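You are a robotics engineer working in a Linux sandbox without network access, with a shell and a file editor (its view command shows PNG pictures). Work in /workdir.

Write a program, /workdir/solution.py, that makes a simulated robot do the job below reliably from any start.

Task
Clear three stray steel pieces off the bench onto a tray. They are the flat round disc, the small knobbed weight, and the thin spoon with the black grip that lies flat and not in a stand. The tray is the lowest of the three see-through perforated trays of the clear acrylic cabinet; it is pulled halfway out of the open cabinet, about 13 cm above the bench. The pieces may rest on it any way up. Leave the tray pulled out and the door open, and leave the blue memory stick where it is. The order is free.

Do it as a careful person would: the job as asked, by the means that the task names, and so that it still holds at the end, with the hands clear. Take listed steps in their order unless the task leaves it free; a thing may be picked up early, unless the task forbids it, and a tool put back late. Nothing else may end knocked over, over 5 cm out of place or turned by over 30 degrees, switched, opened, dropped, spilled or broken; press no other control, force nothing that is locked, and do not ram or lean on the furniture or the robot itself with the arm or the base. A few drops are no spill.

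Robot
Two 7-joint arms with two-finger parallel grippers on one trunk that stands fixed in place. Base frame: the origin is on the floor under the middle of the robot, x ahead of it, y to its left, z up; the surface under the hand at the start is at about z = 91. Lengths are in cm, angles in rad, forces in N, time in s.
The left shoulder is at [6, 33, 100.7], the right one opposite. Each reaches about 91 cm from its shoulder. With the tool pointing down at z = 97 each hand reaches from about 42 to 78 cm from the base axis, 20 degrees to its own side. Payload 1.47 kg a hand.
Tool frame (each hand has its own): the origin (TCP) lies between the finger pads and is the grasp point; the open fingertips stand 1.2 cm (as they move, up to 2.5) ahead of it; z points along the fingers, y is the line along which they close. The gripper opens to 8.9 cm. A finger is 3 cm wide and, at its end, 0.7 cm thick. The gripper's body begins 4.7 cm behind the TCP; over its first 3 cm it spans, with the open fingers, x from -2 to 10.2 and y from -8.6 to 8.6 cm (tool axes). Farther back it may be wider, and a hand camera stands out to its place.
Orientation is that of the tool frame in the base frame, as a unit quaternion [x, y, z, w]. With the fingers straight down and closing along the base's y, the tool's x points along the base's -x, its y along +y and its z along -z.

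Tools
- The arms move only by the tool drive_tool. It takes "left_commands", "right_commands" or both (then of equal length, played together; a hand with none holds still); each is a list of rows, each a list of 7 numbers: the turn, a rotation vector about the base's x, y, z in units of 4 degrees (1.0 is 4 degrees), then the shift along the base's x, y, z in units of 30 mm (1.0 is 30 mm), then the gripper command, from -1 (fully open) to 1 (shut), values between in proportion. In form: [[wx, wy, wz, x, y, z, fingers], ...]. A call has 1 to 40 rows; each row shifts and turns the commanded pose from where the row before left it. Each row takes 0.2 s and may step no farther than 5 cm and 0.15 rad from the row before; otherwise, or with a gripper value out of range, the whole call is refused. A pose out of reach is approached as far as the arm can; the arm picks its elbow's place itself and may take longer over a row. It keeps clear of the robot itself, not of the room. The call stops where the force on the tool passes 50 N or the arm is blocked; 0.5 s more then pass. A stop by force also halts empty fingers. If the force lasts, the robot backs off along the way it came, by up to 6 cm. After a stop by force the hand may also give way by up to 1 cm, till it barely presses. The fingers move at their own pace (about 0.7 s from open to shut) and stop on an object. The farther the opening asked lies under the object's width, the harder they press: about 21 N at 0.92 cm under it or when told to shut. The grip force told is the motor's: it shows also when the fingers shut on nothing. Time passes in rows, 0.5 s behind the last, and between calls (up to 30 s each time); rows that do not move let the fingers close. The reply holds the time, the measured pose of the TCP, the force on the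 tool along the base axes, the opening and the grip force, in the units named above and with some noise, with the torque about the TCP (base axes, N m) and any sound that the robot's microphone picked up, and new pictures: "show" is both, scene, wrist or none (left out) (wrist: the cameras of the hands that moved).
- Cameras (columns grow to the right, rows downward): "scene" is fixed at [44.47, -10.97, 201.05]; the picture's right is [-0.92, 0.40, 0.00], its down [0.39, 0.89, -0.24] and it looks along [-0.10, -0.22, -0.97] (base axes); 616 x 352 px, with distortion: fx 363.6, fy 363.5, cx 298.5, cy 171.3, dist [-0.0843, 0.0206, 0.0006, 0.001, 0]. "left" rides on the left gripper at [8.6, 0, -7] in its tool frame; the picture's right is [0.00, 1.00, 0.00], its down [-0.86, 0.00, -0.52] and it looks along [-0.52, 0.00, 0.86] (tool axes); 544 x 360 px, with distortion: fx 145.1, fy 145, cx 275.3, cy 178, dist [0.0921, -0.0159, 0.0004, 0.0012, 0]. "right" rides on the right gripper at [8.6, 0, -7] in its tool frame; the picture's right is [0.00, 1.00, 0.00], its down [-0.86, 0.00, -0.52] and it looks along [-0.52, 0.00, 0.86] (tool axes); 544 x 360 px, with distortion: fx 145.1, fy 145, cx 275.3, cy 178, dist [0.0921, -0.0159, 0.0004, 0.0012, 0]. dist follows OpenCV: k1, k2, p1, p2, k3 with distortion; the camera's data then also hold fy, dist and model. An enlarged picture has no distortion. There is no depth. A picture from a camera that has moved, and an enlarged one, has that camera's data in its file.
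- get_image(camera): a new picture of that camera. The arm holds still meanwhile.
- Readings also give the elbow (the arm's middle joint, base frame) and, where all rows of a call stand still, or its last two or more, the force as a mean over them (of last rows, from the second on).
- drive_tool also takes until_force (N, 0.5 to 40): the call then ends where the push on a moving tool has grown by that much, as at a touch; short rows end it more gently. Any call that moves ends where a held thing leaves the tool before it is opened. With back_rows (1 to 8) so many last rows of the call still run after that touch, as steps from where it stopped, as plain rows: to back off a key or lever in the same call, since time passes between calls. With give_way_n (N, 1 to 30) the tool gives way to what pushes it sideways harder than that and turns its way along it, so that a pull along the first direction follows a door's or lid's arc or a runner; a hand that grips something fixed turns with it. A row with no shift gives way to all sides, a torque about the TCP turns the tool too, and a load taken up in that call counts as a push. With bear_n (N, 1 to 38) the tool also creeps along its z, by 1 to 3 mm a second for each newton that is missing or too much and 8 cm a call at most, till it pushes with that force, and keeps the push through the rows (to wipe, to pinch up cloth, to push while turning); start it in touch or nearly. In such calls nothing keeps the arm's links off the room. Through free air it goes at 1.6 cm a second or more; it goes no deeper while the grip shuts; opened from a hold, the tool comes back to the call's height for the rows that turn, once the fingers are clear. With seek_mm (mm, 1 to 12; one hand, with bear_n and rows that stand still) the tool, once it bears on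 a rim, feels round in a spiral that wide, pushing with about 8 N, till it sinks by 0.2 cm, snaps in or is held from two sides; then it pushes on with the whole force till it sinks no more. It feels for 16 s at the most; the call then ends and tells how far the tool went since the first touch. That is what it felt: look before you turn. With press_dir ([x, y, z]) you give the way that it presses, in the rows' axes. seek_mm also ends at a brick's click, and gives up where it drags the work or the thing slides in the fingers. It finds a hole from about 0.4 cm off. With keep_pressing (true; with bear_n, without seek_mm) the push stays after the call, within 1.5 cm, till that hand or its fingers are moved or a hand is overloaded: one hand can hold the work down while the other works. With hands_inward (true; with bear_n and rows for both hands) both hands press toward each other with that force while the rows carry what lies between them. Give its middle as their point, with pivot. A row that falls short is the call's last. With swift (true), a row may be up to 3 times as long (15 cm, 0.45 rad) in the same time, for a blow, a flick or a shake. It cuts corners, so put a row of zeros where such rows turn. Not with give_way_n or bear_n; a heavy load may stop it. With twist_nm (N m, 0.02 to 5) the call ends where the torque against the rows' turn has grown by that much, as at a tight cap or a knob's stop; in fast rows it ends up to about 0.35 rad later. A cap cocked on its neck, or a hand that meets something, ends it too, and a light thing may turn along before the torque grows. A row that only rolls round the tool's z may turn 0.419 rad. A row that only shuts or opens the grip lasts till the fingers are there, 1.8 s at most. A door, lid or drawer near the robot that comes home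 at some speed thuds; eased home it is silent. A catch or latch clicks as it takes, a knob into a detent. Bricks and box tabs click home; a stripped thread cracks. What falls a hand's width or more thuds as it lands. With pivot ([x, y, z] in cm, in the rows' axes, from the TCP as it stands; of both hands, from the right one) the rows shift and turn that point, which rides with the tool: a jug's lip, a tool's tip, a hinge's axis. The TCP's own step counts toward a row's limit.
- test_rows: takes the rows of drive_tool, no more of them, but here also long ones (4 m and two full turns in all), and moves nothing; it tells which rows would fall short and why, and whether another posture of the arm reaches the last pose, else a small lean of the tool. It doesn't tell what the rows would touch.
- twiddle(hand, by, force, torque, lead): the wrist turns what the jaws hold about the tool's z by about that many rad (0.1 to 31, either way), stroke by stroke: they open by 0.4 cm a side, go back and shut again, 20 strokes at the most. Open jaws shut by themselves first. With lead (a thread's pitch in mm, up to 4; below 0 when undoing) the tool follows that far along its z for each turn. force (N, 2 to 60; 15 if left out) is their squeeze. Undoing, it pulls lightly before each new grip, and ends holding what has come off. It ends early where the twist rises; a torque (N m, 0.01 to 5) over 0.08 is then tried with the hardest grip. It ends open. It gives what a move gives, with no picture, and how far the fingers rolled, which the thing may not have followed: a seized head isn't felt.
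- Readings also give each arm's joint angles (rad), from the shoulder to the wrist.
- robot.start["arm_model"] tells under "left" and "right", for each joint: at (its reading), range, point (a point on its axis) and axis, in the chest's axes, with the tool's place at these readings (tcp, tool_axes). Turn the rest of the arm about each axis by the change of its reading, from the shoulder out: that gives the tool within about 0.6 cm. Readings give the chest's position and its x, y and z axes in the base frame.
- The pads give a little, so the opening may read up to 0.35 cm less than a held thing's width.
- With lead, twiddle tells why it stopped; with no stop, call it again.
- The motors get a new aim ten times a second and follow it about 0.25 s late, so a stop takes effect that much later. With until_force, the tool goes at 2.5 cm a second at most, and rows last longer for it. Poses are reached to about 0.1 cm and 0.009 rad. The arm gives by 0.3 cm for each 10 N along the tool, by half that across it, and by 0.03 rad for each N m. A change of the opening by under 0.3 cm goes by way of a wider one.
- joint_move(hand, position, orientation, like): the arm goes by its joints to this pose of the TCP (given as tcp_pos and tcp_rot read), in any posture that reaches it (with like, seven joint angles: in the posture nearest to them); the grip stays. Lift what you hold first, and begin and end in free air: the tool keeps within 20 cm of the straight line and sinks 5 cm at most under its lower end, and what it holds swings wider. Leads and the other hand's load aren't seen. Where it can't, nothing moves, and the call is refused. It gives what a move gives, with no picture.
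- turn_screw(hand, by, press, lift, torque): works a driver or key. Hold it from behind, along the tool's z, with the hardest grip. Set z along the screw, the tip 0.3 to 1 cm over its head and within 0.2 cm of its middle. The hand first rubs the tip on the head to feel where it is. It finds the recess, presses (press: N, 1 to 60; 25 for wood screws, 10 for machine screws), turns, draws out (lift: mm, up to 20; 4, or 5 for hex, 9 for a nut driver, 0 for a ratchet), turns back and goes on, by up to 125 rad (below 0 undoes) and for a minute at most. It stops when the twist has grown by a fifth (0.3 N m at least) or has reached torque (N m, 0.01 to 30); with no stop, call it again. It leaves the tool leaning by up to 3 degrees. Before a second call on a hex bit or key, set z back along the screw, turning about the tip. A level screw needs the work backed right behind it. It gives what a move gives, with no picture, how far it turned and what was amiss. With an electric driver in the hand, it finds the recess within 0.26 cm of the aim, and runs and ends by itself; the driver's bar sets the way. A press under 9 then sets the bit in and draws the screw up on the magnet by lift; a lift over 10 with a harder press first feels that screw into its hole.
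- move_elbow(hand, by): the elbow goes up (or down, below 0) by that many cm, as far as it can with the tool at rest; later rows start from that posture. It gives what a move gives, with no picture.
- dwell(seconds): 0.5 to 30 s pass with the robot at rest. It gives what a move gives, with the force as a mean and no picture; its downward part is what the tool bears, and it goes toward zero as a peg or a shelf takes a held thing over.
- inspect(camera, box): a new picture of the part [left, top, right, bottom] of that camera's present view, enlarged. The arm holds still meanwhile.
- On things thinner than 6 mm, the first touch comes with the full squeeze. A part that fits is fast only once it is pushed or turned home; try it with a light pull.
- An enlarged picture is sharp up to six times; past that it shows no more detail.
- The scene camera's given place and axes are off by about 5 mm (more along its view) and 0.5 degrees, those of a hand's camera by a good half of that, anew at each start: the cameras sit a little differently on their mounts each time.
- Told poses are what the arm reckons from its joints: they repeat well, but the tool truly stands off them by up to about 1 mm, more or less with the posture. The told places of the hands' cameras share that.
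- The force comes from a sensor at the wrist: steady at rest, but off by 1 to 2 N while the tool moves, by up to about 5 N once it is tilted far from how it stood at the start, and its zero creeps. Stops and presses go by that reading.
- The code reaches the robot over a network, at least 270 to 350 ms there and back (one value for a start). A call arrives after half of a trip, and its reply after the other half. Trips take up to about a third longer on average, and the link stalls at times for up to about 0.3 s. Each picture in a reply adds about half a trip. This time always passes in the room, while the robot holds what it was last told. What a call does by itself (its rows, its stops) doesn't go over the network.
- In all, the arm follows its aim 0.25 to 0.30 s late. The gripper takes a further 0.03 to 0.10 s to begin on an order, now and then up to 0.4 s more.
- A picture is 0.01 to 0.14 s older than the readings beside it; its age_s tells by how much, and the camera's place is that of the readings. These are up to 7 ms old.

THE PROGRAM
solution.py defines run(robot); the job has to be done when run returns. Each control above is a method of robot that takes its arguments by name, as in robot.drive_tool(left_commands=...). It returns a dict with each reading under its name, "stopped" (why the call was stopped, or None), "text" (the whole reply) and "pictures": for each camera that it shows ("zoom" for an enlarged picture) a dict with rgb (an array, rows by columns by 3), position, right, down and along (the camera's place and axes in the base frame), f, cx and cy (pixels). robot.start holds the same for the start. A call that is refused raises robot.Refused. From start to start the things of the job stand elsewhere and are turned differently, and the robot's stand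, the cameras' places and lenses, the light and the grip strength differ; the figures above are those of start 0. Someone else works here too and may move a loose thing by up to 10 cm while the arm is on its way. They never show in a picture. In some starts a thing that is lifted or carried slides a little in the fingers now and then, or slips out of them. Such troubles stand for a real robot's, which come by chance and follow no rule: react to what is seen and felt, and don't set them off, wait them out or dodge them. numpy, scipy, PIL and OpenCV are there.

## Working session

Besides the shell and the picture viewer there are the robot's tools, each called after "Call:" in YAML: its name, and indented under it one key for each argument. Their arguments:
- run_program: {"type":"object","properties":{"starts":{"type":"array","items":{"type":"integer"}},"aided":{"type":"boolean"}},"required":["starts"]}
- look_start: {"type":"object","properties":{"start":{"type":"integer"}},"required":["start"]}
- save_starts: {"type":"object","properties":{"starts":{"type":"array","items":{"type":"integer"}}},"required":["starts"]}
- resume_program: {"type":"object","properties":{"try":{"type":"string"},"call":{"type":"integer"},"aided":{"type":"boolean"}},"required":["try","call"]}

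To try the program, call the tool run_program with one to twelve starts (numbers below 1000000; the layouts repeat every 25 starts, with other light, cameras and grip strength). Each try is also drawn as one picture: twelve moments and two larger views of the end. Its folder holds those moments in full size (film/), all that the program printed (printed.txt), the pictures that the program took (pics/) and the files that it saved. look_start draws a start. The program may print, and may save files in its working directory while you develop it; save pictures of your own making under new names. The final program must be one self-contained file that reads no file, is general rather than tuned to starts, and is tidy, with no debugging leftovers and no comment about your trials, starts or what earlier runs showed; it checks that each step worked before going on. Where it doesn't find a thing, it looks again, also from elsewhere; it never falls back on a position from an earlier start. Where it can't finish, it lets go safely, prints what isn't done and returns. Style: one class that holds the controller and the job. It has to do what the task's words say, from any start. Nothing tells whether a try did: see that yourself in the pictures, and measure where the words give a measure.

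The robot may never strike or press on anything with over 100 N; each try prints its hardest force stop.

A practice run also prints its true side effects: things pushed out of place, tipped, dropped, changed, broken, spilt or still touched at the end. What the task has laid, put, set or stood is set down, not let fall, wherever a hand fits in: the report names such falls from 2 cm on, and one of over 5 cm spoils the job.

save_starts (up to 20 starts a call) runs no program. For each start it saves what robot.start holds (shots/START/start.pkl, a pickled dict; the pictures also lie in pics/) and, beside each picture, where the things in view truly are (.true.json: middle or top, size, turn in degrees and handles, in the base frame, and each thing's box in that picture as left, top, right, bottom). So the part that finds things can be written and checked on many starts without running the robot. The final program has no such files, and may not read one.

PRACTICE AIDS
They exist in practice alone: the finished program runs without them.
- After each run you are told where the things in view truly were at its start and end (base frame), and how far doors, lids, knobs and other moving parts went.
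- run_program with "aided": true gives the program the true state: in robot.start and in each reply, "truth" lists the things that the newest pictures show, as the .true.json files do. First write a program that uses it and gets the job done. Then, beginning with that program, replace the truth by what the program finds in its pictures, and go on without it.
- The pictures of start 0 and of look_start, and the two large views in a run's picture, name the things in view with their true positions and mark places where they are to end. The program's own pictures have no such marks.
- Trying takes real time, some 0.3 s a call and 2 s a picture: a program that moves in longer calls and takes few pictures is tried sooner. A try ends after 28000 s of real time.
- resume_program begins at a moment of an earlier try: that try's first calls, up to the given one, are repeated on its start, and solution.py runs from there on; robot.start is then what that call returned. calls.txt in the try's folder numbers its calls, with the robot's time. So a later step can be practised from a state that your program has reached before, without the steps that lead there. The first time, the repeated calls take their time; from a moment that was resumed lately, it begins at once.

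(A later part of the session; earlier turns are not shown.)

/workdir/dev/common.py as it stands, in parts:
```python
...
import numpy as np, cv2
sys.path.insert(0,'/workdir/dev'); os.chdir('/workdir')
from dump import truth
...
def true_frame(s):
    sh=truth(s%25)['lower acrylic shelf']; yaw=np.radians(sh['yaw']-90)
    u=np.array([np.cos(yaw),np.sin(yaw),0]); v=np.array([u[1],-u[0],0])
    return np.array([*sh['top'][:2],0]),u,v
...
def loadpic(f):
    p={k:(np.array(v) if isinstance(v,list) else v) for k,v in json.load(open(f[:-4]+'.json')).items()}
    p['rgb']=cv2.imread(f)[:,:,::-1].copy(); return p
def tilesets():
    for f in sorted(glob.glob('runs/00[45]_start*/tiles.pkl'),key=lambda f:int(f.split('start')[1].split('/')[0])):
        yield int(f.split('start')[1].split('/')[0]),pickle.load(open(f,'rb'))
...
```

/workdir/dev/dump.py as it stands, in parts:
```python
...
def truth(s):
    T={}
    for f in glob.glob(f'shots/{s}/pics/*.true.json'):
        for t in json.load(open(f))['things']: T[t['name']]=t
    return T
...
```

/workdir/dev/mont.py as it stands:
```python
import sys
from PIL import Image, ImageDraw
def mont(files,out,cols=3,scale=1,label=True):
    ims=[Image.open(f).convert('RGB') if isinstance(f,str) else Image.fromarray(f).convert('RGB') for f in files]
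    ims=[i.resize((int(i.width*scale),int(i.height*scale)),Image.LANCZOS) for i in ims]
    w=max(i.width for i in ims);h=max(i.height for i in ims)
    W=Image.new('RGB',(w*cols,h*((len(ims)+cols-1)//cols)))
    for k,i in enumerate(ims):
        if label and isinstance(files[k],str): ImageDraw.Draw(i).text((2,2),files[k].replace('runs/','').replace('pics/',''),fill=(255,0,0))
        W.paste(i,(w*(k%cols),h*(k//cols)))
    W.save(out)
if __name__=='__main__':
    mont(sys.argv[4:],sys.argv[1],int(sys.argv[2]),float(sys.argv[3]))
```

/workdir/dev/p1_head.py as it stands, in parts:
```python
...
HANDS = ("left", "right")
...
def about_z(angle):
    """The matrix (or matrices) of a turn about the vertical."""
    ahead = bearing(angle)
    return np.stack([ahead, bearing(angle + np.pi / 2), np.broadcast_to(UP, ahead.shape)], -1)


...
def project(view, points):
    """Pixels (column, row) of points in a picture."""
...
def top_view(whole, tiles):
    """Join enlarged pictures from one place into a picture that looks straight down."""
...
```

View /workdir/start0/pics/000_scene.png

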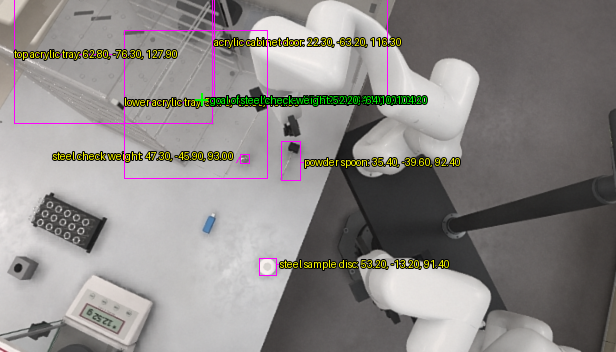

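```bash
cd /workdir && cat solution.py && cat dev/dump.py && ls runs/008_start6 runs/008_start6/pics | head -80 && python3 -c "
import sys; sys.path.insert(0,'dev')
from common import *
import pprint
pprint.pprint(truth(6),width=200,compact=True)
d=pickle.load(open('shots/6/start.pkl','rb'))
print(d.keys()); print(d['arm_model']['left']['range'])
"
```

```text
import pickle, numpy as np
from scipy.spatial.transform import Rotation as Ro
def ori(head,tilt):
    return Ro.from_euler('z',head,degrees=True)*Ro.from_euler('y',tilt,degrees=True)*Ro.from_euler('x',180,degrees=True)
def run(robot):
    st=dict(robot.start); log=[]
    def jm(h,p,R,like=None):
        try: r=robot.joint_move(hand=h,position=list(p),orientation=list(R.as_quat()),**({'like':like} if like else {}))
        except robot.Refused as e: print('refused',e); return
        st.update(r); print(r['t'],r['stopped'],r[h+'_tcp_pos'],r[h+'_joint angles'],like)
    def go(h,p,R,g=-1,parts=1,**k):
        p0=np.array(st[h+'_tcp_pos']);R0=Ro.from_quat(st[h+'_tcp_rot'])
        w=(R*R0.inv()).as_rotvec()/parts; d=(np.array(p)-p0)/parts
        n=int(max(np.linalg.norm(w)/.14,np.linalg.norm(d)/(0.15 if k else 3)))+1
        for i in range(parts):
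            r=robot.drive_tool(**{h+'_commands':[[*(np.degrees(w)/4/n),*(d/3/n),g]]*n},**k)
            st.update(r)
            print(h,r['t'],n,r['stopped'],r[h+'_tcp_pos'],r[h+'_ft_force'],r[h+'_gripper_width'])
    def zoom(P,half):
        p=robot.start['pictures']['scene']; d=np.array(P)-p['position']; z=d@p['along']
        x=p['cx']+p['f']*(d@p['right'])/z; y=p['cy']+p['f']*(d@p['down'])/z
        r=robot.inspect(camera='scene',box=[int(max(0,x-half*1.75)),int(max(0,y-half)),int(min(616,x+half*1.75)),int(min(352,y+half))])
        log.append(dict(pic=r['pictures']['zoom'],st={k:v for k,v in st.items() if 'tcp' in k or 'joint a' in k}))
    go('right',[25,-28,130],ori(180,0),parts=1)
    jm('left',[45,18,120],ori(0,0),[.37,-.2,0,1.4,0,1.8,.37])
    R=Ro.from_matrix(np.array([[1,0,0],[0,0,1],[0,-1,0]]).T)
    go('left',[57,-16,122],R,g=0)
    zoom([57,-10,122],55)
    R=Ro.from_matrix(np.array([[0,0,-1],[1,0,0],[0,-1,0]]).T)
    go('left',[57,-16,122],R,g=0.5)
    zoom([57,-10,122],55)
    go('left',[55,12,112],ori(90,60),g=0.5)
    go('left',[55,12,98],ori(90,60),g=0.5)
    go('left',[55,12,93],ori(90,60),g=0.5,until_force=2)
    go('left',[55,12,98],ori(90,50),g=0.5)
    go('left',[55,12,93],ori(90,50),g=0.5,until_force=2)
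    go('left',[55,12,112],ori(90,50),g=0.5)
    go('left',[55,12,112],ori(0,0),g=0.5)
    go('left',[52,12,108],ori(-90,-80),g=0.5)
    print(st['left_joint angles'])
    go('left',[52,12,100],ori(-90,-80),g=0.5)
    go('left',[52,12,96],ori(-90,-80),g=0.5,until_force=2)
    go('left',[52,12,92.5],ori(-90,-80),g=0.5,until_force=2)
    go('left',[55,12,105],ori(-40,-60),g=-1)
    go('left',[63,12,97],ori(-40,-60),g=-1)
    robot.get_image(camera='left')
    go('left',[55,12,110],ori(0,0),g=-1)
    go('left',[55,12,110],ori(130,45),g=-1)
    go('left',[66,12,104],ori(150,45),g=-1)
    robot.get_image(camera='left');robot.inspect(camera='left',box=[185,150,365,270])
    pickle.dump(dict(start=robot.start,log=log),open('log.pkl','wb'))
import json,pickle,glob,sys
import numpy as np
def truth(s):
    T={}
    for f in glob.glob(f'shots/{s}/pics/*.true.json'):
        for t in json.load(open(f))['things']: T[t['name']]=t
    return T
if __name__=='__main__':
  d=pickle.load(open('shots/0/start.pkl','rb'))
  for k,v in d.items():
    if k=='pictures':
        for c,p in v.items(): print(c,{a:(b if a!='rgb' else b.shape) for a,b in p.items()})
    else: print(k,v)
  for s in range(40):
    T=truth(s); d=pickle.load(open(f'shots/{s}/start.pkl','rb'))
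    print('---',s,d['left_tcp_pos'],d['right_tcp_pos'],d['pictures']['scene']['position'],d['chest position'])
    for n,t in sorted(T.items()):
        print('  ',n,{k:v for k,v in t.items() if k not in('name','box','moves','shut_open','foot_top_z')})
runs/008_start6:
calls.txt
film
film.png
log.pkl
pics
printed.txt
solution.py

runs/008_start6/pics:
000_left.json
000_left.png
000_right.json
000_right.png
000_scene.json
000_scene.png
005_zoom.json
005_zoom.png
008_zoom.json
008_zoom.png
028_left.json
028_left.png
033_left.json
033_left.png
034_zoom.json
034_zoom.png
{'acrylic cabinet door': {'axis': [0.0, 0.0, 1.0],
                          'box': [-11, 177, 164, 365],
                          'centre': [65.5, -28.9, 116.3],
                          'handles': [[48.1, -32.2, 117.2]],
                          'moves': 'turns',
                          'name': 'acrylic cabinet door',
                          'now': 100.0,
                          'pivot': [84.3, -27.1, 91.0],
                          'shut_open': [0.0, 100.0]},
 'lower acrylic shelf': {'name': 'lower acrylic shelf', 'size': [32.0, 31.0], 'top': [87.2, -8.4, 104.2], 'yaw': -94.0},
 'powder spoon': {'box': [184, 201, 228, 215], 'centre': [58.0, -3.0, 92.4], 'foot_top_z': [91.0, 93.8], 'name': 'powder spoon', 'size': [2.8, 3.2, 12.4], 'tilt': 90, 'yaw': 91.0},
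 'steel check weight': {'box': [215, 235, 224, 248], 'centre': [73.4, -2.3, 93.0], 'foot_top_z': [91.0, 95.0], 'name': 'steel check weight', 'size': [2.2, 2.2, 4.0], 'tilt': 0, 'yaw': 173.0},
 'steel sample disc': {'box': [261, 225, 275, 236], 'centre': [69.6, 15.1, 91.4], 'foot_top_z': [91.0, 91.8], 'name': 'steel sample disc', 'size': [5.0, 5.0, 0.8], 'tilt': 0, 'yaw': -20.0}}
dict_keys(['stopped', 'text', 't', 'left_tcp_pos', 'left_tcp_rot', 'left_ft_force', 'left_moment', 'left_gripper_width', 'left_grip_force', 'left_joint angles', 'left_elbow', 'right_tcp_pos', 'right_tcp_rot', 'right_ft_force', 'right_moment', 'right_gripper_width', 'right_grip_force', 'right_joint angles', 'right_elbow', 'chest position', 'chest axes', 'pictures', 'arm_model'])
[[-3.05433, 3.05433], [-2.02458, 2.05949], [-3.05433, 3.05433], [-0.05236, 3.15905], [-3.05433, 3.05433], [-1.65806, 3.10669], [-3.05433, 3.05433]]
```

```bash
cd /workdir && python3 dev/mont.py /tmp/a.png 2 1.4 runs/008_start6/pics/033_left.png runs/008_start6/pics/034_zoom.png runs/008_start6/pics/028_left.png runs/006_start6/pics/053*.png; cat runs/008_start6/pics/028_left.json; cat runs/008_start6/pics/034_zoom.json
```

```text
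{"position": [61.66, 13.03, 108.05], "right": [-0.6419, -0.7668, 0.0026], "down": [-0.6717, 0.5606, -0.4842], "along": [0.3699, -0.3126, -0.8749], "f": 145.1, "cx": 275.3, "cy": 178.0, "fy": 145.0, "dist": [0.0921, -0.0159, 0.0004, 0.0012, 0], "model": "radial", "age_s": 0.043}{"position": [56.42, 17.49, 102.82], "right": [0.5004, 0.8657, 0.0019], "down": [0.2051, -0.1207, 0.9712], "along": [0.8411, -0.4856, -0.2381], "f": 444.2, "cx": 273.3, "cy": 85.4, "age_s": 0.049}
```

View /tmp/a.png

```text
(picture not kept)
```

```bash
cd /workdir && cat > /tmp/lip.py <<'E'
import sys; sys.path.insert(0,'/workdir/dev')
from common import *
from p1_head import *
c,u,v=true_frame(6); o=c+17.2*u; yaw=np.arctan2(-u[1],-u[0])
ims=[]
for f in ('runs/008_start6/pics/034_zoom.png','runs/008_start6/pics/028_left.png'):
    p=loadpic(f)
    Z,Y=np.meshgrid(np.arange(108,97,-.025),np.arange(22,-14,-.025),indexing='ij')
    P=np.stack([0*Y+.3,Y,Z],-1)@about_z(yaw).T+o
    im=cv2.remap(p['rgb'],project(p,P).astype(np.float32),None,cv2.INTER_CUBIC)
    for z in range(98,108):
        r=int((108-z)/.025); cv2.line(im,(0,r),(40,r),(255,0,0),1); cv2.putText(im,str(z),(42,r+4),0,.4,(255,0,0))
    for y in range(-12,22,2):
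        r=int((22-y)/.025); cv2.line(im,(r,0),(r,20),(255,0,0),1); cv2.putText(im,str(y),(r-6,32),0,.4,(255,0,0))
    ims.append(im)
mont(ims,'/tmp/a.png',1)
E
python3 /tmp/lip.py
```

```text
(no output)
```

View /tmp/a.png

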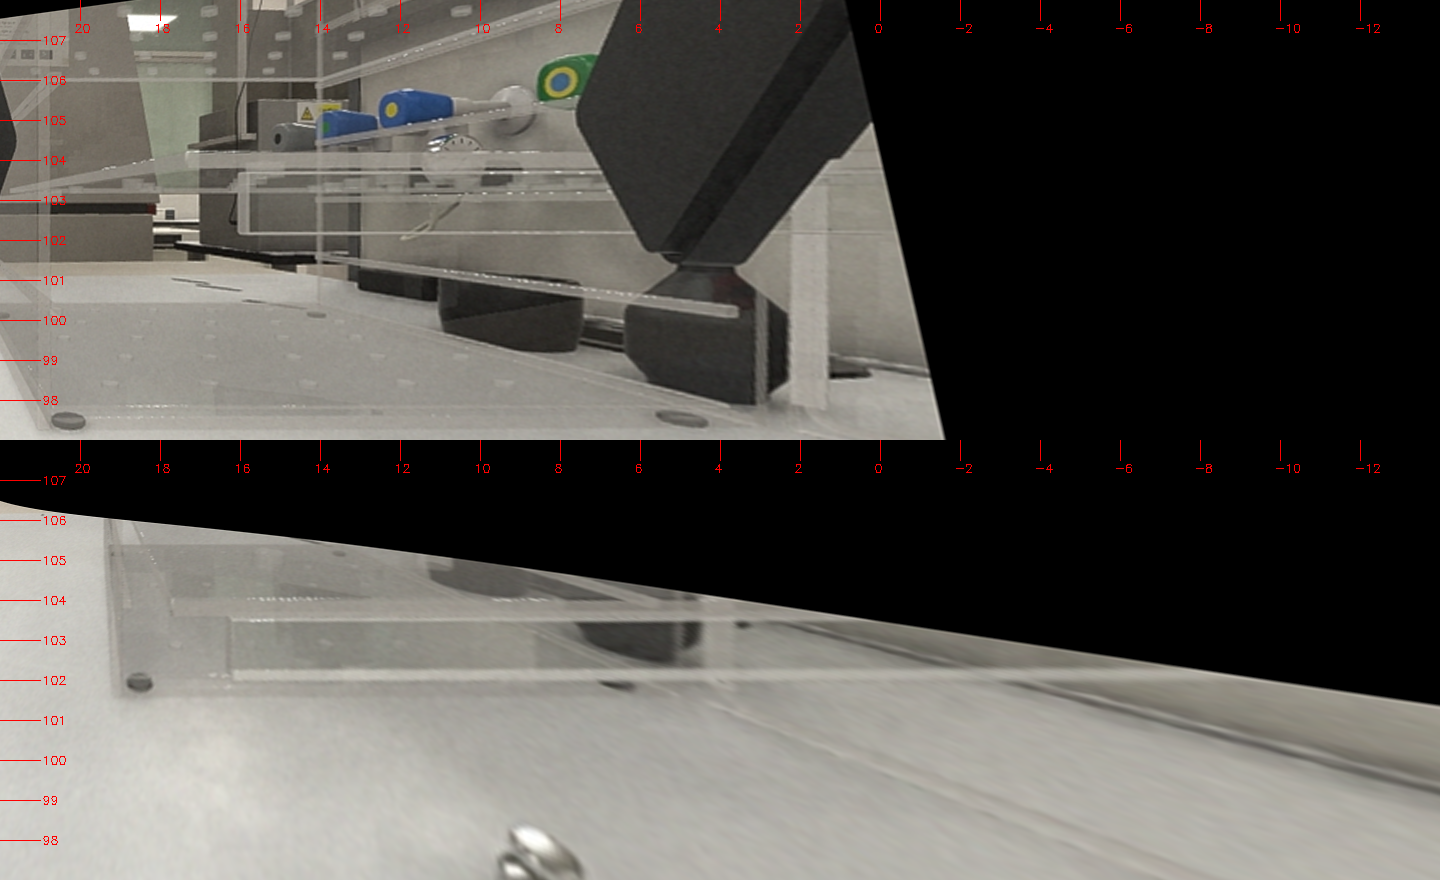

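```bash
cd /workdir
cat > /tmp/m.py <<'E'
import sys; sys.path.insert(0,'/workdir/dev')
from common import *
from p1_head import *
np.set_printoptions(precision=1,suppress=True,linewidth=170)
M=[];S=[]
for s in range(40):
    d=pickle.load(open(f'shots/{s}/start.pkl','rb'))
    for h in HANDS:
        R=Rotation.from_quat(d[h+'_tcp_rot']).as_matrix();p=d['pictures'][h]
        M.append([*((np.array(p['position'])-d[h+'_tcp_pos'])@R),*(100*np.array(p['along'])@R),p['f']])
    if s<25:
        c,u,v=true_frame(s);o=c+17.2*u;A=about_z(np.arctan2(-u[1],-u[0]));T=truth(s)
        L=lambda p:((np.array(p)-o)@A)[:2]
        print(s,'cam',L(d['pictures']['scene']['position']),round(d['pictures']['scene']['position'][2]),'L',L([6,33,0]),'R',L([6,-33,0]),'disc',L(T['steel sample disc']['centre']),'w',L(T['steel check weight']['centre']))
M=np.array(M);print(M.min(0),M.max(0))
ims=[]
for s,d in tilesets():
    if s in (1,6,15,13):
        view=top_view(d['start']['pictures']['scene'],d['tiles']);c,u,v=true_frame(s);o=c+17.2*u;A=about_z(np.arctan2(-u[1],-u[0]))
        X,Y=np.meshgrid(np.arange(50,-40,-.2),np.arange(90,-50,-.2),indexing='ij')
        im=cv2.remap(view['rgb'],project(view,np.stack([X,Y,0*X+91],-1)@A.T+o).astype(np.float32),None,1).clip(0,255).astype(np.uint8)
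        for x in range(-30,50,10):
            for y in range(-40,90,10): cv2.circle(im,(int((90-y)*5),int((50-x)*5)),3 if x==0 or y==0 else 1,(255,0,0),-1)
        ims.append(im)
mont(ims,'/tmp/a.png',2)
E
python3 /tmp/m.py
```

```text
0 cam [-28.  29.] 201 L [-86.4  28.8] R [-36.6 -14.5] disc [-20.6  34.1] w [0.2 8.2]
1 cam [11.4  0.1] 201 L [-66.3  30.6] R [-61.7 -35.2] disc [-21.4  17.3] w [-1.9  3. ]
2 cam [-29.6  19.9] 232 L [-61.7  36. ] R [-57.1 -29.9] disc [-15.5  16.2] w [ 0.7 10.2]
3 cam [-2.9 53.3] 202 L [-91.8  33.5] R [-41.9  -9.8] disc [-4.7 47. ] w [ 5.6 23.4]
4 cam [ 1.2 21.3] 201 L [-66.3  30.6] R [-61.7 -35.2] disc [-14.   27.9] w [-1.7  6.9]
5 cam [-1.4 16.9] 206 L [-66.3  30.6] R [-61.7 -35.2] disc [-8.  37.8] w [-18.8  26.8]
6 cam [-19.   -6.7] 200 L [-66.7  35.6] R [-62.1 -30.2] disc [-2.  22.2] w [3.  5.1]
7 cam [-13.8  32.9] 202 L [-66.3  30.6] R [-61.7 -35.2] disc [-6.8 33.9] w [-22.8  32.4]
8 cam [17.9 34.4] 195 L [-61.7  36. ] R [-57.1 -29.9] disc [-5.3 20.3] w [-22.8  28.7]
9 cam [9.2 6.9] 201 L [-47.4  47. ] R [-42.8 -18.8] disc [ 1.5 21.3] w [-15.5  30.3]
10 cam [-17.4   9.1] 203 L [-42.8  52.3] R [-38.2 -13.5] disc [ 4.9 22.6] w [-24.9  37.1]
11 cam [-7.2 20.3] 200 L [-52.8  51.6] R [-48.2 -14.2] disc [ 3.6 19.7] w [-6.8 19.6]
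12 cam [ 1.2 49.3] 204 L [-62.1  41. ] R [-57.4 -24.9] disc [-22.1  46.9] w [-7.7 31.3]
13 cam [ 8.7 -5.6] 201 L [-67.   40.6] R [-62.4 -25.2] disc [-13.2  33.2] w [-21.2   8.2]
14 cam [ 8.7 33.7] 195 L [-52.8  51.6] R [-48.2 -14.2] disc [11. 24.] w [-0.9  2.2]
15 cam [ 6.4 36.7] 205 L [-42.4  68.5] R [-85.7  18.7] disc [12. 33.] w [ 4.3 19.9]
16 cam [ -4. -11.] 200 L [-66.3  30.6] R [-61.7 -35.2] disc [-5.4 20.1] w [-19.6  11.6]
17 cam [-26.3  26.9] 209 L [-86.1  23.8] R [-36.3 -19.5] disc [-20.   53.3] w [-22.8  40.4]
18 cam [ 2.2 31.9] 206 L [-47.4  47. ] R [-42.8 -18.8] disc [-23.7  37.8] w [ 9.3 21.3]
19 cam [18.8 -7.5] 202 L [-66.7  35.6] R [-62.1 -30.2] disc [-20.7  10.9] w [-1.7 38.4]
20 cam [13.9 -9.8] 202 L [-66.7  35.6] R [-62.1 -30.2] disc [-24.2  27.6] w [ 1.1 21.1]
21 cam [24.6 27.9] 200 L [-86.1  23.8] R [-36.3 -19.5] disc [ 7.4 39.6] w [ 3.8 12.5]
22 cam [-17.6  17.5] 203 L [-66.7  35.6] R [-62.1 -30.2] disc [-20.6  26.5] w [-3.3  2.2]
23 cam [ 1.  22.7] 203 L [-67.   40.6] R [-62.4 -25.2] disc [-14.5  21.3] w [-13.2  37. ]
24 cam [-8.7 51.7] 201 L [-86.4  28.8] R [-36.6 -14.5] disc [ 3.5 46. ] w [-8.5  8.7]
[  8.5  -0.1  -7.1 -51.9  -0.2  85.5 145.1] [  8.7   0.1  -7.  -51.5   0.2  85.7 145.1]
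```

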